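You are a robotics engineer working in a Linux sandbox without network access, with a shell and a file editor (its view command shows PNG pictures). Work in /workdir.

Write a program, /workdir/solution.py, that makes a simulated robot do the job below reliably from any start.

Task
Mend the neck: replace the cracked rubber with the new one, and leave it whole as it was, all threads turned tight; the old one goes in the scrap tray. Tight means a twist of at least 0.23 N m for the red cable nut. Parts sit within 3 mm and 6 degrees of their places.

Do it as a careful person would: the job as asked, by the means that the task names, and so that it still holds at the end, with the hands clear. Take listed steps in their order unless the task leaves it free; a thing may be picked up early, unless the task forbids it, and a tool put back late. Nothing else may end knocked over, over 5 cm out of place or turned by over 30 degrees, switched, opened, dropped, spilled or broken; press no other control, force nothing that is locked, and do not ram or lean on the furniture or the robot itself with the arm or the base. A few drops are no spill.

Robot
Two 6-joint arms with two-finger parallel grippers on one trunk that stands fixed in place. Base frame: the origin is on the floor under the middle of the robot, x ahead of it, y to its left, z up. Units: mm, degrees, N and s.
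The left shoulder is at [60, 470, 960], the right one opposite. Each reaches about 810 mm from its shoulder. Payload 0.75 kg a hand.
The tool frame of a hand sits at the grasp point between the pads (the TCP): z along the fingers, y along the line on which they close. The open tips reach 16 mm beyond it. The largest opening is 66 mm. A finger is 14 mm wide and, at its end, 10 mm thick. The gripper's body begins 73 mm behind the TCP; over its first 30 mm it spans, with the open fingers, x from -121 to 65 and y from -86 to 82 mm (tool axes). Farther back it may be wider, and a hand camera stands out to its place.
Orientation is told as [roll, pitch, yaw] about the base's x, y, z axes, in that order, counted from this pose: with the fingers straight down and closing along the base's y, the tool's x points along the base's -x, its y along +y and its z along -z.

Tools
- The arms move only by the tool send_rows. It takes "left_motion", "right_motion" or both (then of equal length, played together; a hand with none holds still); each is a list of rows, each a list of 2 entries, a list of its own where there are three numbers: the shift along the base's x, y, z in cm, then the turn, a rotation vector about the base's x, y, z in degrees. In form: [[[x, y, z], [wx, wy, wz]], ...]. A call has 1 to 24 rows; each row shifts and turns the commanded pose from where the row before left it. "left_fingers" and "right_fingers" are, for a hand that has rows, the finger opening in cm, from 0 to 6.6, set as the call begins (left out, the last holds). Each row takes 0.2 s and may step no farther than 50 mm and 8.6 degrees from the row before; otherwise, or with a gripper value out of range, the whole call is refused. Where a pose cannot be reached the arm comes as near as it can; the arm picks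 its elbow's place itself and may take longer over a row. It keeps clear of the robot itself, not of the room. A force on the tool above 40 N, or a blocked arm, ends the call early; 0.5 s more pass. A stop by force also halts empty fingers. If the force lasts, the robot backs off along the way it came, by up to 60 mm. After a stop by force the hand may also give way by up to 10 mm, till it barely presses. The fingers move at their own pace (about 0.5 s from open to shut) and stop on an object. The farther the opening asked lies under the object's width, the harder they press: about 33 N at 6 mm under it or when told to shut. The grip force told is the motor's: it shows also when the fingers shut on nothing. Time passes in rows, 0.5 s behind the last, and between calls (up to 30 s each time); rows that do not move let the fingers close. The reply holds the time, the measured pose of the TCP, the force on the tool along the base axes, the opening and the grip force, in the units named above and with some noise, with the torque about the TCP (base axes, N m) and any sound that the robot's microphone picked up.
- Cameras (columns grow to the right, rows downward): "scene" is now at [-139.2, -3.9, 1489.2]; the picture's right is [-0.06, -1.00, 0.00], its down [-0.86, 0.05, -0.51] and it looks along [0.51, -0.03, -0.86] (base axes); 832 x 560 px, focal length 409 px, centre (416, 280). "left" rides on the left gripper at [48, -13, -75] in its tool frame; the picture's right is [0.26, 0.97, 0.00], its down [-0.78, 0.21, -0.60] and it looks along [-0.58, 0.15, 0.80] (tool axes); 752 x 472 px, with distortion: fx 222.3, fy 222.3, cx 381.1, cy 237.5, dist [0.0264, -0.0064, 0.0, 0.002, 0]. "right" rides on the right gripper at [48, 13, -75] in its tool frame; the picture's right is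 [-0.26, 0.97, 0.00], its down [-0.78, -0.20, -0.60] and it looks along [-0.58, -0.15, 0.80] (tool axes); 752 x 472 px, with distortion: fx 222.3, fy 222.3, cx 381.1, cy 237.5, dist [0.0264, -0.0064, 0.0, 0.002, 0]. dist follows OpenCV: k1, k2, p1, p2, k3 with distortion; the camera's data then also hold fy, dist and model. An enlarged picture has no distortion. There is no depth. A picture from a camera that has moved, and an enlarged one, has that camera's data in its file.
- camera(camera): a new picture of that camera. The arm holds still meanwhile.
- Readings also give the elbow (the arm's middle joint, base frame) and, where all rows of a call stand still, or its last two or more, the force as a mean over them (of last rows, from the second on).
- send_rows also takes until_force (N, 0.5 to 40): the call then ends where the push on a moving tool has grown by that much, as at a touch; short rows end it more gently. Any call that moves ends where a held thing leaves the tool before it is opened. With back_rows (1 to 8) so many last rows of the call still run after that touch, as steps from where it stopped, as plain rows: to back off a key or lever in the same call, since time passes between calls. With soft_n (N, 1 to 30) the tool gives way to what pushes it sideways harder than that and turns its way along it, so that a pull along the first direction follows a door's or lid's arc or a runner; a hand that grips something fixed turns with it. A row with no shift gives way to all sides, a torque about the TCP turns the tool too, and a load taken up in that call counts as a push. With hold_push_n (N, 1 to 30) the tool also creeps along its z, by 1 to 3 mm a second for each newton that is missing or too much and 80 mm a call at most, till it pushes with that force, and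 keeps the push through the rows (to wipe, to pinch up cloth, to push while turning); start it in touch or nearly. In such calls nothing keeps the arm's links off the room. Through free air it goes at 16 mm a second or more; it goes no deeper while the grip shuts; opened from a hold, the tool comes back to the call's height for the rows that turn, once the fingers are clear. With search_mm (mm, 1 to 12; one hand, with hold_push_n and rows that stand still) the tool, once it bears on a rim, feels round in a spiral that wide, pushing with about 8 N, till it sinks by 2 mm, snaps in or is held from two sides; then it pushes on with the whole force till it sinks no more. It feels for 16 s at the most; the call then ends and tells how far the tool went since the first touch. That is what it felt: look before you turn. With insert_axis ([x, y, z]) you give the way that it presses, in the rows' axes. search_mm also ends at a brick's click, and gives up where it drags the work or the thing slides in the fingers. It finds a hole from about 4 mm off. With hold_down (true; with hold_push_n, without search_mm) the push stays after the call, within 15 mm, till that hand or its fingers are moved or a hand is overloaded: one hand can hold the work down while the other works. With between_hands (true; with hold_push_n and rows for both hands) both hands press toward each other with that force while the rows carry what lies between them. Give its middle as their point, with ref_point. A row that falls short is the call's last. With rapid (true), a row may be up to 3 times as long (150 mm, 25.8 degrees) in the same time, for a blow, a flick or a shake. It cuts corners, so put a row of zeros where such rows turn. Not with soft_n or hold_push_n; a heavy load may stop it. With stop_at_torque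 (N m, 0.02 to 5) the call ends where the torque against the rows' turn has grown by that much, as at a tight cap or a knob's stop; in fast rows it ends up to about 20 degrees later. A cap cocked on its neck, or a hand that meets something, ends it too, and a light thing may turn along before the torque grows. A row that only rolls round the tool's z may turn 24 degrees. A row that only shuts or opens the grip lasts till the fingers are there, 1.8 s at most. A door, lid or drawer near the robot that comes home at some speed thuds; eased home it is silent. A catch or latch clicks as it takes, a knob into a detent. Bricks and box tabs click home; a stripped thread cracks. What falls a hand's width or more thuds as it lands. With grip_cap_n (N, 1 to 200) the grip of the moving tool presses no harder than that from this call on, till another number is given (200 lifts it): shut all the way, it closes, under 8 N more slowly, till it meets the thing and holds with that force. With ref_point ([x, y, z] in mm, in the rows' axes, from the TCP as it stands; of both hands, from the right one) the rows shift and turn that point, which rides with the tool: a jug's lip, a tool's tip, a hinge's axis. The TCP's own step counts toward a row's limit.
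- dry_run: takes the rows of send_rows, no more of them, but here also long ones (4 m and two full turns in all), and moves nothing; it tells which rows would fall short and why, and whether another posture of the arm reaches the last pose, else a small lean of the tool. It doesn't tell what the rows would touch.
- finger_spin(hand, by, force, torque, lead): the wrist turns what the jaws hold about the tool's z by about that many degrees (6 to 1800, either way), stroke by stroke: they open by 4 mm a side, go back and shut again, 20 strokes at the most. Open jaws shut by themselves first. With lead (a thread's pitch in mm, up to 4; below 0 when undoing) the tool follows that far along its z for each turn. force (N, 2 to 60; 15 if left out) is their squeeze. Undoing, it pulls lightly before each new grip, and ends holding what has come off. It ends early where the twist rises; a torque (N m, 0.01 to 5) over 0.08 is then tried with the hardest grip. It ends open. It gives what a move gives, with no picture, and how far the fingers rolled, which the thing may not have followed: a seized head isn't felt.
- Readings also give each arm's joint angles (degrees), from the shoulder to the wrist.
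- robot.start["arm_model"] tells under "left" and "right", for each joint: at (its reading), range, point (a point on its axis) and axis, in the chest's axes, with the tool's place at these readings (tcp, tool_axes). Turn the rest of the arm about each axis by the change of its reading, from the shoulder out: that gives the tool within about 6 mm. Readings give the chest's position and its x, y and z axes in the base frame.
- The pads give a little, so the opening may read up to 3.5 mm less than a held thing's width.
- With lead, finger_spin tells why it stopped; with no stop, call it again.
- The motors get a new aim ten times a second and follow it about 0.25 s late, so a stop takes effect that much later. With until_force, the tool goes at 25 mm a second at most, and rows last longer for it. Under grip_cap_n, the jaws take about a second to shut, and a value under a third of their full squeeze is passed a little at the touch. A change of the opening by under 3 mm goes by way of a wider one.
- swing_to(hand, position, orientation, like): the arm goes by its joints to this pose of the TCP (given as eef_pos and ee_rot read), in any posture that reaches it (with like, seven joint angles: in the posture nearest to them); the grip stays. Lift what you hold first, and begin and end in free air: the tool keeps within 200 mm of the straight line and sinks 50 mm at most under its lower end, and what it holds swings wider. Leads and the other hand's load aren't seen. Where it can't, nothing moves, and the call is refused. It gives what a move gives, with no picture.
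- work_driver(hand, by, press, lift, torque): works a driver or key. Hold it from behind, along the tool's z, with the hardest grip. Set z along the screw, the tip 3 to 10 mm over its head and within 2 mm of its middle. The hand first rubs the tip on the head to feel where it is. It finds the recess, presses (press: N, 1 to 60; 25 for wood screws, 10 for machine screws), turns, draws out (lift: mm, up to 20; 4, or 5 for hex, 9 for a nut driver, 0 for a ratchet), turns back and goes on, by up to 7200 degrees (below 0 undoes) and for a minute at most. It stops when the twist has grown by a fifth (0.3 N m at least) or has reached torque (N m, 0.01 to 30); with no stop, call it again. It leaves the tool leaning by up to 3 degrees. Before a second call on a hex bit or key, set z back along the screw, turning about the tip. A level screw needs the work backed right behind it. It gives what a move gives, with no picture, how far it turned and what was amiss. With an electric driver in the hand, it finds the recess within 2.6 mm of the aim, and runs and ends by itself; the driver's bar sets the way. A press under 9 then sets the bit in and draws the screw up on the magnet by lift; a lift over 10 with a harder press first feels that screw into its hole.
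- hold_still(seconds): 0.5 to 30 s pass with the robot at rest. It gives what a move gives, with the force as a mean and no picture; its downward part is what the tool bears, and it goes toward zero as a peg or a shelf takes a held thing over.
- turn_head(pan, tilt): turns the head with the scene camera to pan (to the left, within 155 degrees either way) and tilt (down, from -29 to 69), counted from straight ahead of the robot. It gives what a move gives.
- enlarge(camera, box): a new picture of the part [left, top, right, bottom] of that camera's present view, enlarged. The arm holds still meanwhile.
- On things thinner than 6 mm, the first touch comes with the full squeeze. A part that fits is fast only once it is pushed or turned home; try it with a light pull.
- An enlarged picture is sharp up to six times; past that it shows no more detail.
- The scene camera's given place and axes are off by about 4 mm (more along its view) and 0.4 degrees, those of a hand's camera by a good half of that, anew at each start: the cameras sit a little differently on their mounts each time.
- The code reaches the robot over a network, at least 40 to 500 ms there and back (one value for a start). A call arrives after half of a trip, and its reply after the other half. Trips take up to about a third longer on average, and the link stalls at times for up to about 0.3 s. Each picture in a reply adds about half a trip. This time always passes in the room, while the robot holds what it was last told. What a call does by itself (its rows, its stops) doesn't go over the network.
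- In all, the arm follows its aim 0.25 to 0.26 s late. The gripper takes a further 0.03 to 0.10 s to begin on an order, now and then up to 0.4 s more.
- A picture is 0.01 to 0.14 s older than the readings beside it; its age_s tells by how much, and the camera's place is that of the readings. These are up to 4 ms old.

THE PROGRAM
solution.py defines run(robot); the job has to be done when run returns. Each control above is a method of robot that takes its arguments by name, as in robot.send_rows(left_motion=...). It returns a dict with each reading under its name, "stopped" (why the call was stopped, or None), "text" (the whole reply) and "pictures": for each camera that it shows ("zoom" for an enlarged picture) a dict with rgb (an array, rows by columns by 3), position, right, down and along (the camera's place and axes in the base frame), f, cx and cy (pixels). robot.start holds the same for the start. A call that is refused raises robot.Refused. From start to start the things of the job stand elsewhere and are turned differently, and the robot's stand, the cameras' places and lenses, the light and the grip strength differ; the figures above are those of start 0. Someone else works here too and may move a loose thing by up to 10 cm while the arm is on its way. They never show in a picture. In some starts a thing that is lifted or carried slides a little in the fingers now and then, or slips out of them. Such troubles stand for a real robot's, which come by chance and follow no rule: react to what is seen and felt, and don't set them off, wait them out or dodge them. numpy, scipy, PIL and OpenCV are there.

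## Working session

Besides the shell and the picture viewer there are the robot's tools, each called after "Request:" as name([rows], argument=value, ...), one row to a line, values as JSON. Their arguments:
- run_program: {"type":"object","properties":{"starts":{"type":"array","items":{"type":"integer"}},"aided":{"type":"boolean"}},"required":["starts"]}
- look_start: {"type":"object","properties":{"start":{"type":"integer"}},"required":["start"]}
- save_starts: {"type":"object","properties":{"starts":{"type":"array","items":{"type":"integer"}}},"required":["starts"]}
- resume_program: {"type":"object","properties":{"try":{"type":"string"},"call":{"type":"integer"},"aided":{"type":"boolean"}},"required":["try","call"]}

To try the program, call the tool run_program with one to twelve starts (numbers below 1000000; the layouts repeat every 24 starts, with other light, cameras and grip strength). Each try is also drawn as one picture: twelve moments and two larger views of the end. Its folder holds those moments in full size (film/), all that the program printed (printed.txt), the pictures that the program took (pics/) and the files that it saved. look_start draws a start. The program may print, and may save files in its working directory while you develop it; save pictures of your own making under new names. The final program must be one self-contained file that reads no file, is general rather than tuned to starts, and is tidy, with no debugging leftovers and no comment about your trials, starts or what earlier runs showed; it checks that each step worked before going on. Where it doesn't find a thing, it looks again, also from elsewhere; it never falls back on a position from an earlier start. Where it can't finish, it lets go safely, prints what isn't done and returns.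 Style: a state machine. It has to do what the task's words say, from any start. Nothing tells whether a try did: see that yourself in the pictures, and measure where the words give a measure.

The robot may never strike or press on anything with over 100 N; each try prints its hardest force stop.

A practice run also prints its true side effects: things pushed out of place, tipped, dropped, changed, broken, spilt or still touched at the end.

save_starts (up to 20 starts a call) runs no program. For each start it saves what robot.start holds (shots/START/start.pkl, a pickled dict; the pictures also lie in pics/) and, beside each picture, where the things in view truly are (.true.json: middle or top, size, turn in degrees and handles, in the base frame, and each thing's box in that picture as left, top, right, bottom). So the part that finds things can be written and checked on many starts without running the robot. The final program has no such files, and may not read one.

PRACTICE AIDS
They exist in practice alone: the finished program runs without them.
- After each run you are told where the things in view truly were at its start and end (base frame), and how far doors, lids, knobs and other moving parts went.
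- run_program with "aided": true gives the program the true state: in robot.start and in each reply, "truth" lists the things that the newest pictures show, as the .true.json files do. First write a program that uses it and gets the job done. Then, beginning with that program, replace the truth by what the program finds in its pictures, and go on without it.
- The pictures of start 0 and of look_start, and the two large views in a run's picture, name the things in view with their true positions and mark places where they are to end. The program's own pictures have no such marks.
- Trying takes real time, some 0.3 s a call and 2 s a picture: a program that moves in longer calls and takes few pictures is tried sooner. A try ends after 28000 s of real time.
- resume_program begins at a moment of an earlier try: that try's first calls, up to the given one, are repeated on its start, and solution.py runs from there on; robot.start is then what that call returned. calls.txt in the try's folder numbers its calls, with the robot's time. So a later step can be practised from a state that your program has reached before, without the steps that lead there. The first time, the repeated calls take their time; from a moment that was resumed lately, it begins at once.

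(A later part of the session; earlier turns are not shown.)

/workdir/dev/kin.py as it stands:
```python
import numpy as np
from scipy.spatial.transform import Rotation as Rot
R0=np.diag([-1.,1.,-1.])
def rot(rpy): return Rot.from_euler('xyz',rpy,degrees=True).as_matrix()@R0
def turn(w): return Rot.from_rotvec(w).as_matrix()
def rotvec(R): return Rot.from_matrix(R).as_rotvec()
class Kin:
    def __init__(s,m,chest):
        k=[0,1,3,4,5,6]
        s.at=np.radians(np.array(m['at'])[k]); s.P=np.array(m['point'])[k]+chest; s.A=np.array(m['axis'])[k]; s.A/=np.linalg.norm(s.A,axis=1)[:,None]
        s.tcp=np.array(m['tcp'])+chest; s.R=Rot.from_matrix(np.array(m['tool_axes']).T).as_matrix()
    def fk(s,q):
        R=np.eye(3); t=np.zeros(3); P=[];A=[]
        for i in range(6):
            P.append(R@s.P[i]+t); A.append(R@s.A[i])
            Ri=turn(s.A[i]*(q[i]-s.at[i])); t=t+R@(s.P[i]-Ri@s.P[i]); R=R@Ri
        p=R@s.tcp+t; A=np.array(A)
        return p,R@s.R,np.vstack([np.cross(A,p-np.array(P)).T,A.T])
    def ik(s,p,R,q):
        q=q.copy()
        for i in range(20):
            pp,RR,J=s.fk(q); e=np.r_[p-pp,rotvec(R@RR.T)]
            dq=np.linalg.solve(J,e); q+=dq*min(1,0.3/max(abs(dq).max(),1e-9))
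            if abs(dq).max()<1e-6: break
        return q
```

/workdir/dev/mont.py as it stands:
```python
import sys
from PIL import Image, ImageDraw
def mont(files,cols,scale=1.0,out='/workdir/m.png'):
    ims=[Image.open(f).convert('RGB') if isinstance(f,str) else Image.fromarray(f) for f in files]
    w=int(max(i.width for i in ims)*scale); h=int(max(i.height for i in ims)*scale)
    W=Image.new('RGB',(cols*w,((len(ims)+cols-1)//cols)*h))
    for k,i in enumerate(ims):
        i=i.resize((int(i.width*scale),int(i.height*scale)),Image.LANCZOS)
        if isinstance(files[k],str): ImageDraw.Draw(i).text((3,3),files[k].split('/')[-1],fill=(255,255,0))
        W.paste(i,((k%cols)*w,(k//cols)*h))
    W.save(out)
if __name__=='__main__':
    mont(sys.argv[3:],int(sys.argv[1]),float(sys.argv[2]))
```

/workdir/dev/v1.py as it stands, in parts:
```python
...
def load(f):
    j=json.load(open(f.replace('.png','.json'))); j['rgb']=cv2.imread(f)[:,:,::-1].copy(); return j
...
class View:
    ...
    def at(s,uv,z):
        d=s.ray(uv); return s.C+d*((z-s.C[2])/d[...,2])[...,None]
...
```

Request:
run_program(starts=[2,7,13,14], aided=true)

```text
start 2: the program ran to its end; ended at 67 s after 40 calls; force stops 0; side effects: none; picture: runs/007_start2/film.png
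truly, at the start (base frame, mm): rubber middle [435.0, 73.0, 780.0], turned -90.0 degrees; neck disc middle [435.0, 73.0, 792.0], turned -90.0 degrees; rubber middle [435.0, 73.0, 805.0], turned -90.0 degrees; neck disc middle [435.0, 73.0, 817.0], turned -90.0 degrees; rubber middle [377.0, 196.0, 748.0], turned -12.0 degrees; neck disc middle [435.0, 73.0, 842.0], turned -90.0 degrees; rubber middle [435.0, 73.0, 855.0], turned -90.0 degrees; blue head plate middle [435.0, 73.0, 869.0], turned -90.0 degrees; cable bushing middle [435.0, 73.0, 882.0], turned -90.0 degrees; red cable nut middle [435.0, 73.0, 897.0], turned -90.0 degrees; cracked rubber middle [435.0, 73.0, 830.0], turned -90.0 degrees; neck scrap top [475.0, -72.0, 744.0], turned -90.0 degrees; scrap tray middle [475.0, -72.0, 752.0], turned -90.0 degrees; brown mailer right inner wall middle [329.0, 390.0, 741.0], turned to -0.0 degrees (shut 90.0, open 0.0); brown mailer right wall top middle [329.0, 417.0, 741.0], turned to -0.0 degrees (shut 90.0, open 0.0); load cell middle [469.0, 373.0, 758.0], turned -90.0 degrees
truly, at the end (base frame, mm): rubber middle [435.0, 73.0, 780.0], turned -90.0 degrees; neck disc middle [435.0, 73.0, 792.0], turned -90.0 degrees; rubber middle [435.0, 73.0, 805.0], turned -90.0 degrees; neck disc middle [435.0, 73.0, 817.0], turned -90.0 degrees; rubber middle [377.0, 196.0, 748.0], turned -12.0 degrees; neck disc middle [435.0, 73.0, 842.0], turned -90.0 degrees; rubber middle [435.0, 73.0, 855.0], turned -90.0 degrees; blue head plate middle [435.0, 73.0, 869.0], turned -90.0 degrees; cable bushing middle [435.0, 73.0, 882.0], turned -90.0 degrees; red cable nut middle [435.0, 73.0, 897.0], turned -90.0 degrees; cracked rubber middle [435.0, 73.0, 830.0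], turned -90.0 degrees; neck scrap top [475.0, -72.0, 744.0], turned -90.0 degrees; scrap tray middle [475.0, -72.0, 752.0], turned -90.0 degrees; leaflet middle [692.0, 70.0, 873.0], turned -89.0 degrees; load cell middle [469.0, 373.0, 758.0], turned -90.0 degrees; brown mailer right inner wall middle [329.0, 390.0, 741.0], turned to -0.0 degrees (shut 90.0, open 0.0)
truly, parts that move: brown mailer right inner wall turns from 90 (shut) to 0 (open) degrees: -0 at the start, -0 to -0 on the way, -0 at the end; brown mailer right wall top turns from 90 (shut) to 0 (open) degrees: -0 at the start, -0 to -0 on the way, -0 at the end; brown mailer right outer wall turns from 90 (shut) to 0 (open) degrees: -0 at the start, -0 to -0 on the way, -0 at the end
8 -0.68 -1.65  0.75  0.65]
24 t 37.5 d [ 0.5  0.5 -2.8] err [ 0.  -2.3  1.5] [-0.1 -0.4 -0.1] sg [-1. -1.  1.  1. -1. -1.] lag [-0.59 -0.61 -0.33  1.11 -0.29 -0.67] dq [ 0.24  0.09 -0.46 -0.2   0.02  0.2 ]
26 t 43.0 d [ 0.   2.3 -1.5] err [-0.2  0.4 -3.2] [-1.   1.1  0.2] sg [-0. -0.  1.  0.  0. -1.] lag [ 0.06  0.06 -1.11 -0.48  0.42 -0.12] dq [-0.56 -0.03  0.68  1.51 -0.64 -0.48]
27 t 44.5 d [ 0.2 -0.4  3.2] err [2.8 0.7 4. ] [-0.4  0.  -0.1] sg [ 1.  0. -1. -1.  1.  1.] lag [ 0.43  0.02 -0.88 -0.78 -0.05  0.4 ] dq [-0.37  0.01 -0.78  0.3   0.48 -0.46]
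29 t 49.8 d [-2.8 -0.7 -4. ] err [-1.6 -0.6  1.7] [0.9 0.4 0. ] sg [ 1. -0.  1. -0. -1. -1.] lag [ 0.08 -0.71  1.05 -0.33 -1.95 -0.13] dq [ 0.28  0.73 -1.67 -0.32  1.9   0.34]
30 t 51.2 d [ 1.6  0.6 -1.7] err [-0.7 -0.3 -4.1] [0.8 0.3 0. ] sg [-1. -1.  1.  1. -1. -1.] lag [-0.23 -1.48  1.22 -0.02 -2.08 -0.3 ] dq [ 0.19  0.77 -0.62 -0.31  0.6   0.26]
32 t 56.5 d [ 0.7  0.3 27.1] err [ 1.5  1.4 -6.4] [-0.7 -0.1 -0.1] sg [ 1. -1.  1. -1. -1.  1.] lag [ 0.36 -1.32 -0.68 -0.72  0.24  0.56] dq [-0.4  -0.15  1.59  0.55 -2.04 -0.67]
33 t 57.8 d [-1.5 -1.4  6.4] err [-0.6  0.9 -1.2] [-0.1 -0.1 -0.3] sg [ 1.  1. -1. -1.  1.  1.] lag [ 0.35  0.18 -1.79 -0.72  0.74  0.79] dq [-0.04 -0.26  0.69  0.07 -0.53 -0.32]
[[ 0.23 -0.57 -1.13 -0.61  0.34  0.51]
 [ 0.1   0.69  0.4   0.08  0.19  0.14]]
35 t 59.7 d [ 5.9  0.3 14.1] err [0.8 0.9 3.9] [-0.1 -0.1  0. ] sg [-1.  1. -1.  0.  1. -1.] lag [ 0.26  0.4  -1.3  -0.63  0.22  0.47] dq [-0.13 -0.28 -0.23  0.02  0.32 -0.1 ]
36 t 61.2 d [ 0.6  3.5 -9.7] err [-0.5 -0.8  1.7] [-0.1  0.1  0.2] sg [-1.  0.  1.  1. -1. -1.] lag [ 0.14 -0.42 -0.3  -0.56 -0.34  0.13] dq [ 0.09 -0.01 -0.31  0.03  0.33  0.31]
37 t 62.5 d [-3.3 -5.3  0.9] err [-1.5 -0.6  0.3] [-0.1 -0.1 -0.4] sg [ 1.  1. -1. -1.  1.  1.] lag [ 0.21  0.49 -1.58 -0.76  0.42  0.61] dq [ 0.14 -0.2   0.3   0.05 -0.2  -0.23]
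38 t 63.8 d [-0.2  1.5  4.4] err [ 0.4 -1.1 -0.8] [-0.  -0.  -0.1] sg [-1. -1. -1. -1.  1.  1.] lag [ 0.09 -1.21 -1.11 -0.74  0.28  0.52] dq [ 0.05  0.27 -0.31  0.    0.04 -0.01]
39 t 65.1 d [ 0.7  1.1 -2.3] err [ 0.8  0.  -0.9] [-0.1 -0.1 -0.1] sg [-1.  0.  1.  0. -1.  0.] lag [ 0.16 -0.5  -0.65 -0.68  0.28  0.51] dq [-0.08  0.    0.2   0.03 -0.41 -0.14]
40 t 66.4 d [-2.1  4.1 -1. ] err [ 0.7 -0.5 -0.9] [ 0.2  0.2 -0.1] sg [-1. -1.  1.  0. -1.  0.] lag [ 0.15 -1.65  0.07 -0.67 -0.41  0.46] dq [-0.02  0.44 -0.61  0.02  0.47 -0.09]
[[ 0.2  -0.76 -0.71 -0.65 -0.23  0.37]
 [ 0.06  0.77  0.43  0.08  0.19  0.14]]

start 7: the program ran to its end; ended at 58 s after 40 calls; force stops 0; side effects: none; picture: runs/007_start7/film.png
truly, at the start (base frame, mm): rubber middle [385.0, -27.0, 780.0], turned -90.0 degrees; neck disc middle [385.0, -27.0, 792.0], turned -90.0 degrees; rubber middle [385.0, -27.0, 805.0], turned -90.0 degrees; neck disc middle [385.0, -27.0, 817.0], turned -90.0 degrees; rubber middle [413.0, 95.0, 748.0], turned 48.0 degrees; neck disc middle [385.0, -27.0, 842.0], turned -90.0 degrees; rubber middle [385.0, -27.0, 855.0], turned -90.0 degrees; blue head plate middle [385.0, -27.0, 869.0], turned -90.0 degrees; cable bushing middle [385.0, -27.0, 882.0], turned -90.0 degrees; red cable nut middle [385.0, -27.0, 897.0], turned -90.0 degrees; cracked rubber middle [385.0, -27.0, 830.0], turned -90.0 degrees; neck scrap top [425.0, -172.0, 744.0], turned -90.0 degrees; scrap tray middle [425.0, -172.0, 752.0], turned -90.0 degrees; load cell middle [419.0, 273.0, 758.0], turned -90.0 degrees; brown mailer right inner wall middle [279.0, 290.0, 741.0], turned to -0.0 degrees (shut 90.0, open 0.0); brown mailer right wall top middle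 [279.0, 317.0, 741.0], turned to -0.0 degrees (shut 90.0, open 0.0)
truly, at the end (base frame, mm): rubber middle [385.0, -27.0, 780.0], turned -90.0 degrees; neck disc middle [385.0, -27.0, 792.0], turned -90.0 degrees; rubber middle [385.0, -27.0, 805.0], turned -90.0 degrees; neck disc middle [385.0, -27.0, 817.0], turned -90.0 degrees; rubber middle [413.0, 95.0, 748.0], turned 48.0 degrees; neck disc middle [385.0, -27.0, 842.0], turned -90.0 degrees; rubber middle [385.0, -27.0, 855.0], turned -90.0 degrees; blue head plate middle [385.0, -27.0, 869.0], turned -90.0 degrees; cable bushing middle [385.0, -27.0, 882.0], turned -90.0 degrees; red cable nut middle [385.0, -27.0, 897.0], turned -90.0 degrees; cracked rubber middle [385.0, -27.0, 830.0], turned -90.0 degrees; neck scrap top [425.0, -172.0, 744.0], turned -90.0 degrees; scrap tray middle [425.0, -172.0, 752.0], turned -90.0 degrees; leaflet middle [648.0, -4.0, 873.0], turned -89.0 degrees; load cell middle [419.0, 273.0, 758.0], turned -90.0 degrees; brown mailer right front ear middle [212.0, 354.0, 741.0], turned to -0.0 degrees (shut 90.0, open 0.0)
truly, parts that move: brown mailer right inner wall turns from 90 (shut) to 0 (open) degrees: -0 at the start, -0 to -0 on the way, -0 at the end; brown mailer right wall top turns from 90 (shut) to 0 (open) degrees: -0 at the start, -0 to -0 on the way, -0 at the end; brown mailer right front ear turns from 90 (shut) to 0 (open) degrees: -0 at the start, -0 to -0 on the way, -0 at the end; brown mailer right outer wall turns from 90 (shut) to 0 (open) degrees: -0 at the start, -0 to -0 on the way, -0 at the end; brown mailer front wall turns from 90 (shut) to 0 (open) degrees: 0 at the start, 0 to 0 on the way, 0 at the end
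7  3.66  0.24]
24 t 32.5 d [-0.1  0.1 -5.8] err [  0.2   1.4 -10.5] [-0.6 -0.  -0. ] sg [-1. -1.  1.  1. -1. -1.] lag [-0.02 -3.09  2.88  0.09 -3.23 -0.15] dq [ 0.21  1.12 -0.05 -0.39 -0.6   0.29]
26 t 37.4 d [-0.2 -1.4 10.5] err [-0.4  0.9 -1.2] [ 1.7 -0.4  0.2] sg [-0. -1.  1.  0.  0.  1.] lag [ 0.29 -1.44  0.02 -0.85 -0.24  0.56] dq [-0.17 -1.41  2.83  0.72 -3.02 -0.42]
27 t 38.6 d [ 0.4 -0.9  1.2] err [ 0.3 -1.5 -0.4] [ 0.3 -0.1 -0.3] sg [ 1.  1. -1. -1.  1.  1.] lag [ 0.44  0.85 -1.58 -0.95  0.63  0.3 ] dq [-0.15 -0.59  1.16  0.1  -0.87  0.18]
29 t 43.5 d [-0.3  1.5  0.4] err [ 0.2 -1.  -1.4] [-1.6 -1.4 -0.1] sg [ 0.  1. -1. -0.  0.  1.] lag [-0.35  0.29 -0.82  1.19 -0.18 -0.56] dq [ 0.66  0.34 -0.33 -2.03  0.5   0.94]
30 t 44.8 d [-0.2  1.   1.4] err [-2.5  0.2 -0.8] [-0.5  0.3  0.4] sg [-1. -1.  1.  1. -1. -1.] lag [-0.58 -1.99  0.76  1.2  -0.8  -0.5 ] dq [ 0.23  0.23 -0.27 -0.01  0.62 -0.13]
32 t 49.7 d [ 2.5 -0.2 23.8] err [-1.  -1.7  0.6] [1.2 1.6 0.1] sg [-1. -1.  1.  1. -1. -1.] lag [ 0.22 -1.45  0.08 -1.05 -0.48  0.72] dq [-0.78 -0.45  0.68  2.25 -0.2  -1.27]
33 t 50.9 d [ 1.   1.7 -0.6] err [ 1.   0.4 -0.5] [ 0.4  0.1 -0.2] sg [ 1.  1. -1. -1.  1.  1.] lag [ 0.53  0.64 -1.31 -1.13  0.24  0.8 ] dq [-0.16  0.    0.14  0.31 -0.44 -0.04]
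[[ 0.32 -0.45 -0.57 -0.92 -0.11  0.66]
 [ 0.17  1.08  0.69  0.1   0.19  0.13]]
35 t 52.4 d [ 4.3  0.8 13.4] err [ 1.4 -0.1 -0.3] [ 0.4 -0.  -0.1] sg [-1.  1. -1. -1.  1. -1.] lag [ 0.35  0.68 -1.44 -1.25  0.52  0.66] dq [-0.2  -0.04  0.18  0.23 -0.44 -0.13]
36 t 53.5 d [ 0.   4.5 -5.5] err [-0.   0.6  0.3] [-0.2  0.2 -0.1] sg [ 1.  1. -1. -1.  1.  1.] lag [ 0.51  0.32 -0.66 -1.2  -0.33  0.64] dq [ 0.05  0.34 -0.7  -0.04  0.66  0.2 ]
37 t 54.7 d [-3.8 -6.7  2.3] err [-0.8 -0.1  1.5] [-0.2  0.   0.4] sg [-1. -1.  1.  0. -1. -1.] lag [ 0.19 -1.64  0.62 -1.1  -0.89  0.9 ] dq [ 0.06 -0.02 -0.28 -0.02  0.5  -0.38]
38 t 55.8 d [-0.9  1.   3.2] err [ 2.2 -0.   3.7] [ 0.3 -0.4 -0.2] sg [ 1. -1. -1.  0.  1.  1.] lag [ 0.62 -1.46 -0.58 -1.02 -0.22  0.88] dq [-0.15 -0.19 -0.31 -0.1   0.01  0.03]
39 t 57.0 d [-1.1 -0.  -6.8] err [ 0.2 -0.3 -5.4] [-0.3  0.2 -0. ] sg [ 1.  1.  1.  1. -1. -1.] lag [ 0.65  0.12  0.41 -1.02 -0.42  0.71] dq [-0.03  0.46  0.21 -0.   -0.26  0.01]
40 t 58.1 d [-1.5  4.4  3.5] err [-0.3  0.7 -0.5] [ 0.2 -0.1  0.5] sg [ 1.  1. -1. -1.  1.  1.] lag [ 0.62  0.42 -1.03 -1.31  0.23  1.34] dq [ 0.04 -0.05  0.2   0.09 -0.35 -0.44]
[[ 0.49 -0.66 -0.23 -1.21  0.01  1.25]
 [ 0.14  1.05  0.68  0.1   0.22  0.09]]

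start 13: the program crashed; ended at 45 s after 32 calls; force stops 0; side effects: none; picture: runs/007_start13/film.png
truly, at the start (base frame, mm): rubber middle [435.0, 23.0, 780.0], turned -90.0 degrees; neck disc middle [435.0, 23.0, 792.0], turned -90.0 degrees; rubber middle [435.0, 23.0, 805.0], turned -90.0 degrees; neck disc middle [435.0, 23.0, 817.0], turned -90.0 degrees; rubber middle [581.0, -46.0, 748.0], turned 122.0 degrees; neck disc middle [435.0, 23.0, 842.0], turned -90.0 degrees; rubber middle [435.0, 23.0, 855.0], turned -90.0 degrees; blue head plate middle [435.0, 23.0, 869.0], turned -90.0 degrees; cable bushing middle [435.0, 23.0, 882.0], turned -90.0 degrees; red cable nut middle [435.0, 23.0, 897.0], turned -90.0 degrees; cracked rubber middle [435.0, 23.0, 830.0], turned -90.0 degrees; neck scrap top [376.0, 150.0, 744.0], turned -5.0 degrees; scrap tray middle [376.0, 150.0, 752.0], turned -5.0 degrees; brown mailer right inner wall middle [329.0, 340.0, 741.0], turned to -0.0 degrees (shut 90.0, open 0.0); brown mailer right wall top middle [329.0, 367.0, 741.0], turned to -0.0 degrees (shut 90.0, open 0.0); load cell middle [469.0, 323.0, 758.0], turned -90.0 degrees
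truly, at the end (base frame, mm): rubber middle [435.0, 23.0, 780.0], turned -90.0 degrees; neck disc middle [435.0, 23.0, 792.0], turned -90.0 degrees; rubber middle [435.0, 23.0, 805.0], turned -90.0 degrees; neck disc middle [435.0, 23.0, 817.0], turned -90.0 degrees; rubber middle [581.0, -46.0, 748.0], turned 122.0 degrees; neck disc middle [435.0, 23.0, 842.0], turned -90.0 degrees; rubber middle [435.0, 23.0, 855.0], turned -90.0 degrees; blue head plate middle [435.0, 23.0, 869.0], turned -90.0 degrees; cable bushing middle [435.0, 23.0, 882.0], turned -90.0 degrees; red cable nut middle [435.0, 23.0, 897.0], turned -90.0 degrees; cracked rubber middle [435.0, 23.0, 830.0], turned -90.0 degrees; neck scrap top [376.0, 150.0, 744.0], turned -5.0 degrees; scrap tray middle [376.0, 150.0, 752.0], turned -5.0 degrees; leaflet middle [745.0, 53.0, 873.0], turned -87.0 degrees; load cell middle [469.0, 323.0, 758.0], turned -90.0 degrees; brown mailer right inner wall middle [329.0, 340.0, 741.0], turned to -0.0 degrees (shut 90.0, open 0.0)
truly, parts that move: brown mailer right inner wall turns from 90 (shut) to 0 (open) degrees: -0 at the start, -0 to -0 on the way, -0 at the end; brown mailer right wall top turns from 90 (shut) to 0 (open) degrees: -0 at the start, -0 to -0 on the way, -0 at the end
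.1  0.1] sg [ 0.  1.  1.  1. -1.  0.] lag [ 0.29  0.33 -0.42 -0.83 -0.08  0.65] dq [ 0.    0.02 -0.09  0.19  0.07  0.03]
20 t 25.1 d [ 0.4  0.5 26.7] err [ 0.2 -1.2  4.1] [-0.7 -0.3  0.4] sg [ 0.  1. -1. -1.  1.  0.] lag [ 0.3   1.06 -2.39 -1.01  1.19  0.25] dq [-0.01 -0.71  0.6   0.2  -0.59  0.43]
21 t 26.2 d [-0.2  1.2 -4.1] err [-0.2  1.1 -0.5] [0.4 0.  0.4] sg [ 0.  1. -1. -1.  1. -1.] lag [ 0.28  0.96 -2.41 -0.81  0.92 -0.14] dq [ 0.01 -0.    0.1  -0.2   0.2   0.39]
23 t 31.1 d [ 0.2 -1.1  0.5] err [-0.7  0.   3.7] [ 1.2 -1.4 -0.2] sg [ 1. -1.  1.  0. -1.  1.] lag [-0.27 -0.68  0.24  1.03 -0.68  0.04] dq [ 0.68  0.23 -1.15 -1.86  0.95  0.16]
24 t 32.3 d [ 0.7  0.  -3.7] err [-0.1 -0.1 -0.6] [ 0.  -0.2 -0.1] sg [-1. -1.  1.  1. -1. -1.] lag [-0.5  -0.22 -1.06  1.22  0.23 -0.24] dq [ 0.08 -0.46  1.03 -0.19 -0.69 -0.04]
26 t 37.2 d [0.1 0.1 0.6] err [-1.5 -0.9 -7.4] [-0.9  1.6  0. ] sg [-0.  1. -1.  0.  1. -1.] lag [ 0.08  1.2  -4.13 -0.65  2.16 -0.06] dq [-0.45 -0.26  1.96  1.81 -1.39 -0.19]
27 t 38.4 d [1.5 0.9 7.4] err [ 0.3  2.8 -6.8] [0.1 0.9 0.5] sg [ 1.  1. -1. -1.  1.  1.] lag [ 0.49  1.59 -5.84 -1.26  2.87  0.01] dq [-0.41 -0.44  2.18  0.61 -1.04  0.19]
29 t 42.7 d [-0.3 -2.8  6.8] err [-0.7  1.5  8.7] [ 0.9 -0.1 20.2] sg [ 0. -1.  0. -0. -0. -1.] lag [  0.24  -0.66  -0.82  -0.52  -1.19 -20.42] dq [ 0.14  0.69 -2.96 -0.54  3.   20.24]
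30 t 44.2 d [ 0.7 -1.5 -8.7] err [  0.2   0.5 -15.3] [1.6 0.6 5.2] sg [-1. -1.  1.  1. -1. -1.] lag [  0.1   -3.91   2.92   0.02  -3.17 -20.54] dq [ 0.13  3.39 -3.74 -0.54  1.98  5.25]
Traceback (most recent call last):
  File "solution.py", line 132, in run
    A.move(N+[0,0,z],A.pose_for(N,lean,yaw),step=30 if z>900 else 10)
    ~~~~~~^^^^^^^^^^^^^^^^^^^^^^^^^^^^^^^^^^^^^^^^^^^^^^^^^^^^^^^^^^^
  File "solution.py", line 102, in move
    ok=s.play(cs+[cs[-1]]*tail,**kw)
  File "solution.py", line 90, in play
    r=s.b.call('send_rows',**{s.h+'_motion':rows},**kw); s.sense()
  File "solution.py", line 13, in call
    r=getattr(s.robot,name)(**kw); s.n+=1
Refused: row 1 steps farther than a row can; nothing moved

start 14: the program ran to its end; ended at 58 s after 40 calls; force stops 0; side effects: none; picture: runs/007_start14/film.png
truly, at the start (base frame, mm): rubber middle [435.0, -27.0, 780.0], turned -90.0 degrees; neck disc middle [435.0, -27.0, 792.0], turned -90.0 degrees; rubber middle [435.0, -27.0, 805.0], turned -90.0 degrees; neck disc middle [435.0, -27.0, 817.0], turned -90.0 degrees; rubber middle [376.0, 134.0, 748.0], turned 47.0 degrees; neck disc middle [435.0, -27.0, 842.0], turned -90.0 degrees; rubber middle [435.0, -27.0, 855.0], turned -90.0 degrees; blue head plate middle [435.0, -27.0, 869.0], turned -90.0 degrees; cable bushing middle [435.0, -27.0, 882.0], turned -90.0 degrees; red cable nut middle [435.0, -27.0, 897.0], turned -90.0 degrees; cracked rubber middle [435.0, -27.0, 830.0], turned -90.0 degrees; neck scrap top [475.0, -172.0, 744.0], turned -90.0 degrees; scrap tray middle [475.0, -172.0, 752.0], turned -90.0 degrees; brown mailer right inner wall middle [329.0, 290.0, 741.0], turned to -0.0 degrees (shut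 90.0, open 0.0); brown mailer right wall top middle [329.0, 317.0, 741.0], turned to -0.0 degrees (shut 90.0, open 0.0); load cell middle [469.0, 273.0, 758.0], turned -90.0 degrees
truly, at the end (base frame, mm): neck disc middle [435.0, -27.0, 792.0], turned -90.0 degrees; rubber middle [435.0, -27.0, 805.0], turned -90.0 degrees; neck disc middle [435.0, -27.0, 817.0], turned -90.0 degrees; rubber middle [376.0, 134.0, 748.0], turned 47.0 degrees; neck disc middle [435.0, -27.0, 842.0], turned -90.0 degrees; rubber middle [435.0, -27.0, 855.0], turned -90.0 degrees; blue head plate middle [435.0, -27.0, 869.0], turned -90.0 degrees; cable bushing middle [435.0, -27.0, 882.0], turned -90.0 degrees; red cable nut middle [435.0, -27.0, 897.0], turned -90.0 degrees; cracked rubber middle [435.0, -27.0, 830.0], turned -90.0 degrees; neck scrap top [475.0, -172.0, 744.0], turned -90.0 degrees; scrap tray middle [475.0, -172.0, 752.0], turned -90.0 degrees; leaflet middle [740.0, -22.0, 873.0], turned -89.0 degrees; load cell middle [469.0, 273.0, 758.0], turned -90.0 degrees; brown mailer front wall middle [261.0, 443.0, 741.0], turned to 0.0 degrees (shut 90.0, open 0.0); brown mailer right front ear middle [262.0, 354.0, 741.0], turned to -0.0 degrees (shut 90.0, open 0.0)
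truly, parts that move: brown mailer right inner wall turns from 90 (shut) to 0 (open) degrees: -0 at the start, -0 to -0 on the way, -0 at the end; brown mailer right wall top turns from 90 (shut) to 0 (open) degrees: -0 at the start, -0 to -0 on the way, -0 at the end; brown mailer front wall turns from 90 (shut) to 0 (open) degrees: 0 at the start, 0 to 0 on the way, 0 at the end; brown mailer right front ear turns from 90 (shut) to 0 (open) degrees: -0 at the start, -0 to -0 on the way, -0 at the end
8  -0.69   9.77   0.5 ]
24 t 32.0 d [ -1.7   0.9 -11.5] err [-2.8 -2.9 -5.1] [ 0.2 -0.1  0.2] sg [-1. -1.  1.  1. -1. -1.] lag [ 0.18 -4.22  4.61 -0.19 -4.95  0.17] dq [ 0.02 -2.92  6.63  0.01 -3.93 -0.22]
26 t 36.9 d [2.8 2.9 5.1] err [ -2.6   0.  -12.3] [ 1.1 -0.1 -0. ] sg [-0.  1. -1.  0.  1.  1.] lag [ 0.27  0.39 -1.95 -0.96  0.83  0.56] dq [-0.01 -3.06  8.27  0.6  -6.11  0.05]
27 t 38.0 d [ 2.6  0.  12.3] err [ 0.1 -1.1  1.1] [ 0.1 -0.3 -0.1] sg [ 0.  1. -1. -1.  1.  0.] lag [ 0.26  0.84 -1.96 -0.76  0.58  0.31] dq [-0.01 -1.08  1.89 -0.2  -1.11  0.03]
29 t 42.9 d [-0.1  1.1 -1.1] err [2.3 1.9 1.7] [-0.8 -1.6 -0.2] sg [ 0.  1. -0.  0.  0.  1.] lag [-0.29 -0.88  1.94  1.09 -1.47  0.03] dq [ 0.54  1.34 -2.93 -1.75  1.22  0.54]
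30 t 44.2 d [-2.3 -1.9 -1.7] err [-1.2  2.1  2.2] [ 0.3 -0.1  0.1] sg [-1. -1.  1.  1. -1. -1.] lag [-0.48 -3.11  2.55  1.01 -1.71 -0.37] dq [ 0.2   0.09 -0.61  0.07  0.24  0.06]
32 t 49.1 d [ 1.2 -2.1 20.8] err [-2.7 -3.4  1.9] [ 1.6  0.8 -0.1] sg [-1. -1.  1.  1. -1. -1.] lag [ 0.14 -1.24 -0.62 -0.79  0.23  0.36] dq [-0.62 -1.84  3.05  1.82 -1.89 -0.71]
33 t 50.2 d [ 2.7  3.4 -1.9] err [-1.8 -3.6 -7.9] [-0.8  1.2 -0.1] sg [ 1.  1. -1. -1.  1.  1.] lag [ 0.46  0.55 -1.5  -1.14  0.49  0.89] dq [-0.24  0.39  0.63  0.43  0.38 -0.2 ]
[[ 0.27 -0.49 -0.9  -0.87  0.22  0.59]
 [ 0.13  1.17  0.38  0.17  0.4   0.24]]
35 t 51.7 d [ 7.1  4.8 20.8] err [-0.5 -1.1 -3.9] [-0.4  0.3  0. ] sg [-1.  1. -1. -1.  1. -1.] lag [ 0.19  0.51 -1.64 -1.05  0.66  0.44] dq [-0.04  0.18  0.36  0.01 -0.04 -0.09]
36 t 52.8 d [ 1.9  5.5 -1.9] err [-0.1  0.2 -0.9] [ 0. -0.  0.] sg [ 1.  1. -1.  0.  0.  1.] lag [ 0.4   0.55 -1.62 -0.88  0.38  0.9 ] dq [ 0.02  0.02  0.12  0.01 -0.15 -0.03]
37 t 54.0 d [-3.7 -6.3  3.5] err [0.9 2.7 5.1] [ 0.8 -0.7 -0.2] sg [-1. -1.  1.  0. -1.  0.] lag [ 0.05 -1.41 -0.58 -0.82  0.4   0.37] dq [ 0.12 -0.36 -0.18 -0.06 -0.57  0.28]
38 t 55.1 d [-2.6 -1.8 -0.4] err [-0.1 -1.1 -2. ] [-0.5  0.5 -0.2] sg [ 1.  1. -1.  0.  1.  0.] lag [ 0.34  0.28 -0.98 -0.86  0.17  0.51] dq [-0.06  0.44 -0.51 -0.02  0.77  0.1 ]
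39 t 56.2 d [ 1.2  1.1 -1.1] err [0.5 0.5 3.9] [ 0.5 -0.5 -0.2] sg [-1. -1.  1.  0. -1. -1.] lag [ 0.06 -1.23 -0.71 -0.73  0.32  0.15] dq [ 0.04 -0.5   0.27 -0.15 -0.46  0.23]
40 t 57.6 d [-1.8  3.6 -5.8] err [ 0.8 -2.4 -2.9] [-0.3  0.3 -0.2] sg [ 1.  1. -1.  1.  1.  1.] lag [ 0.52  0.65 -1.75 -0.72  0.77  0.68] dq [-0.22  0.04  0.43  0.01 -0.07 -0.06]
[[ 0.32 -0.41 -1.13 -0.88  0.43  0.42]
 [ 0.13  1.08  0.39  0.17  0.31  0.23]]
```

```bash
cd /workdir
cat > dev/a4.py <<'EOF'
import sys; sys.path.insert(0,'dev')
from kin import *; import pickle
from scipy.optimize import least_squares
np.set_printoptions(precision=2,suppress=True,linewidth=170)
def analyse(run,sn,h,show):
    st=pickle.load(open(f'shots/{sn}/start.pkl','rb'))
    am,log=pickle.load(open(run+'/log.pkl','rb'))
    K=Kin(am[h],np.array(st['chest position']))
    p0=np.array(st[h+'_eef_pos']); R00=rot(st[h+'_ee_rot']); q=K.at.copy()
    dp=np.zeros(3); dR=np.eye(3); D=[]
    for e in log:
        n,kw=e['call']
        if n!='send_rows' or h+'_motion' not in kw: continue
        for r in kw[h+'_motion']:
            dp=dp+10*np.array(r[0]); dR=turn(np.radians(r[1]))@dR
        j=np.radians(np.array(e[h+'_joint angles'])[[0,1,3,4,5,6]])
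        q1=K.ik(np.array(e[h+'_eef_pos']),rot(e[h+'_ee_rot']),j)
        D.append((e['n'],dp,dR,q1,q1-q,np.degrees(q1-j))); q=q1
    def lags(x): return np.degrees([K.ik(p0+x[:3]+dp,dR@turn(np.radians(x[3:6]))@R00,q1)-q1 for n,dp,dR,q1,dq,_ in D])
    S=np.array([np.where(abs(np.degrees(d[4]))>0.25,np.sign(d[4]),0) for d in D])
    def f(x):
        L=lags(x); return np.r_[((L-x[6:12]-S*x[12:18])*(S!=0)).ravel(),x[:3]*.02,x[6]*10,x[11]*10,x[9]*3]
    r=least_squares(f,np.zeros(18),loss='soft_l1',f_scale=.15,diff_step=None,x_scale=[3]*3+[.3]*15,max_nfev=12)
    x=r.x; print(run,'rot0',st[h+'_ee_rot'],'off',x[:6],'b',x[6:12],'d',x[12:])
    if show:
        for d,L in zip(D,lags(x)): print(d[0],'dq',np.degrees(d[4]),'lag',L,'q-j',abs(d[5]).max().round(2))
analyse('runs/004_start0',0,'left',0)
analyse('runs/007_start2',2,'left',1)
analyse('runs/007_start7',7,'right',0)
analyse('runs/007_start14',14,'right',0)
EOF
python3 dev/a4.py
```

```text
runs/004_start0 rot0 [0.7, 0.6, -0.2] off [ 1.65  1.65  1.83 -0.57 -0.87  0.13] b [-0.   -0.93 -0.04 -0.   -0.62  0.  ] d [0.08 0.7  0.33 0.08 0.12 0.11]
runs/007_start2 rot0 [0.6, 0.5, -0.2] off [-0.91  1.14  7.29 -0.61 -0.6   0.05] b [-0.   -1.38 -0.59  0.01  0.26  0.  ] d [0.04 0.93 0.38 0.08 0.05 0.1 ]
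5 dq [  3.88  11.64   7.6    0.5  -20.45 -49.62] lag [ 0.18 -0.25 -0.24  0.12  0.04 -0.03] q-j 0.06
6 dq [  0.15   9.29  15.11   0.08 -23.9   -0.09] lag [ 0.31 -0.46 -0.28 -0.38  0.16  0.63] q-j 0.05
8 dq [ 0.21  0.23 -0.76 -0.82  0.63  0.85] lag [ 0.21 -0.49 -1.09 -0.15  0.55  0.4 ] q-j 0.1
10 dq [ -0.17 -16.82  -4.49   0.26   9.01   0.08] lag [ 0.11 -1.37 -1.12  0.03  0.1  -0.05] q-j 0.05
11 dq [ -6.8   26.58 -33.9    0.06   7.32  -0.3 ] lag [-0.04 -0.41 -1.34 -0.27  0.81  0.29] q-j 0.1
12 dq [ 0.44  0.01 -1.35 -0.36  1.54  0.32] lag [-0.05 -1.9  -0.57 -0.    0.14 -0.14] q-j 0.06
14 dq [-0.31  0.71  7.83  0.55 -8.84 -0.28] lag [-0.13 -0.7  -0.12  0.08  0.31 -0.32] q-j 0.1
15 dq [-0.06  0.17 -0.53  0.01  0.86 -0.06] lag [-0.1  -0.78 -0.55 -0.33 -0.01 -0.2 ] q-j 0.18
17 dq [-0.02  2.37  5.58 -0.5  -8.44 -0.5 ] lag [-0.03 -0.66  0.14 -0.08  0.06  0.17] q-j 0.1
18 dq [-0.05  0.03  0.09  0.01 -0.12  0.43] lag [ 0.08 -0.55 -0.62  0.12  0.29  0.23] q-j 0.14
20 dq [  0.05   8.13 -20.36   0.2   24.53   0.55] lag [ 0.15 -0.37 -1.12 -0.04  0.43 -0.06] q-j 0.18
21 dq [ 0.05  0.26 -0.62  0.1   0.35 -0.16] lag [ 0.14 -0.44 -1.04 -0.16  0.33 -0.4 ] q-j 0.05
23 dq [  0.65   0.    -0.61  -1.71   0.59 120.29] lag [-0.06 -0.75 -0.74  0.07  0.25 -0.04] q-j 0.11
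24 dq [-0.44  0.01  0.22  1.45 -0.73 -0.45] lag [-0.3  -1.4  -0.31  0.26  0.23 -0.24] q-j 0.07
26 dq [  -0.78   -0.07    1.05    1.67   -0.55 -120.66] lag [-0.19 -1.11 -0.36  0.14  0.25 -0.36] q-j 0.22
27 dq [ 0.19  0.04 -1.46 -1.2   1.11  0.02] lag [ 0.19 -1.14 -0.15 -0.16 -0.22  0.15] q-j 0.07
29 dq [   0.66    0.66   -0.77   -0.66    1.3  -119.19] lag [-0.01 -0.43 -0.85 -0.11  0.51 -0.2 ] q-j 0.1
30 dq [-0.09  0.04  1.04  0.01 -1.3  -0.09] lag [-0.32 -1.23 -0.64  0.2   0.36 -0.37] q-j 0.08
32 dq [ -0.59 -11.68  17.66   0.89 -19.25 119.06] lag [ 0.1  -2.32 -0.31  0.03  0.27  0.06] q-j 0.09
33 dq [ 0.36 -0.1  -0.91 -0.48  1.51  0.35] lag [ 0.09 -0.83 -1.39 -0.    0.74  0.32] q-j 0.19
35 dq [-0.62  0.15 -3.71  0.07  3.47 -0.33] lag [ 0.01 -0.57 -0.95  0.08  0.24  0.03] q-j 0.09
36 dq [-0.24 -0.03  1.56  0.12 -1.33 -0.09] lag [-0.13 -1.41  0.05  0.17 -0.3  -0.34] q-j 0.14
37 dq [ 0.85  0.1  -0.38 -0.16  0.18  0.3 ] lag [-0.05 -0.51 -1.2  -0.04  0.43  0.16] q-j 0.06
38 dq [-0.02 -0.07 -0.58 -0.06  0.76  0.29] lag [-0.17 -2.16 -0.82 -0.02  0.33  0.08] q-j 0.09
39 dq [-0.21  0.    0.64  0.05 -0.84 -0.22] lag [-0.1  -1.48 -0.3   0.03  0.31  0.06] q-j 0.11
40 dq [-0.17 -0.37  0.92  0.03 -0.05 -0.17] lag [-0.11 -2.61  0.37  0.06 -0.35 -0.01] q-j 0.13
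runs/007_start7 rot0 [-0.8, 0.6, 0.2] off [-0.55 -0.65  8.91  0.97 -0.74 -0.02] b [ 0.   -1.44 -0.26  0.04  0.01 -0.  ] d [0.12 0.93 0.52 0.06 0.22 0.02]
runs/007_start14 rot0 [-0.7, 0.6, 0.2] off [ 2.2   0.27  2.96  0.44 -0.92  0.06] b [ 0.   -0.13 -0.22 -0.05 -0.26  0.  ] d [0.01 0.19 0.11 0.04 0.06 0.08]
```

```bash
cd /workdir; python3 dev/mont.py 4 0.62 $(for s in 2 7 13 14; do ls runs/007_start$s/pics/*_zoom.png | sed -n '2p;5,7p'; done)
```

```text
(no output)
```

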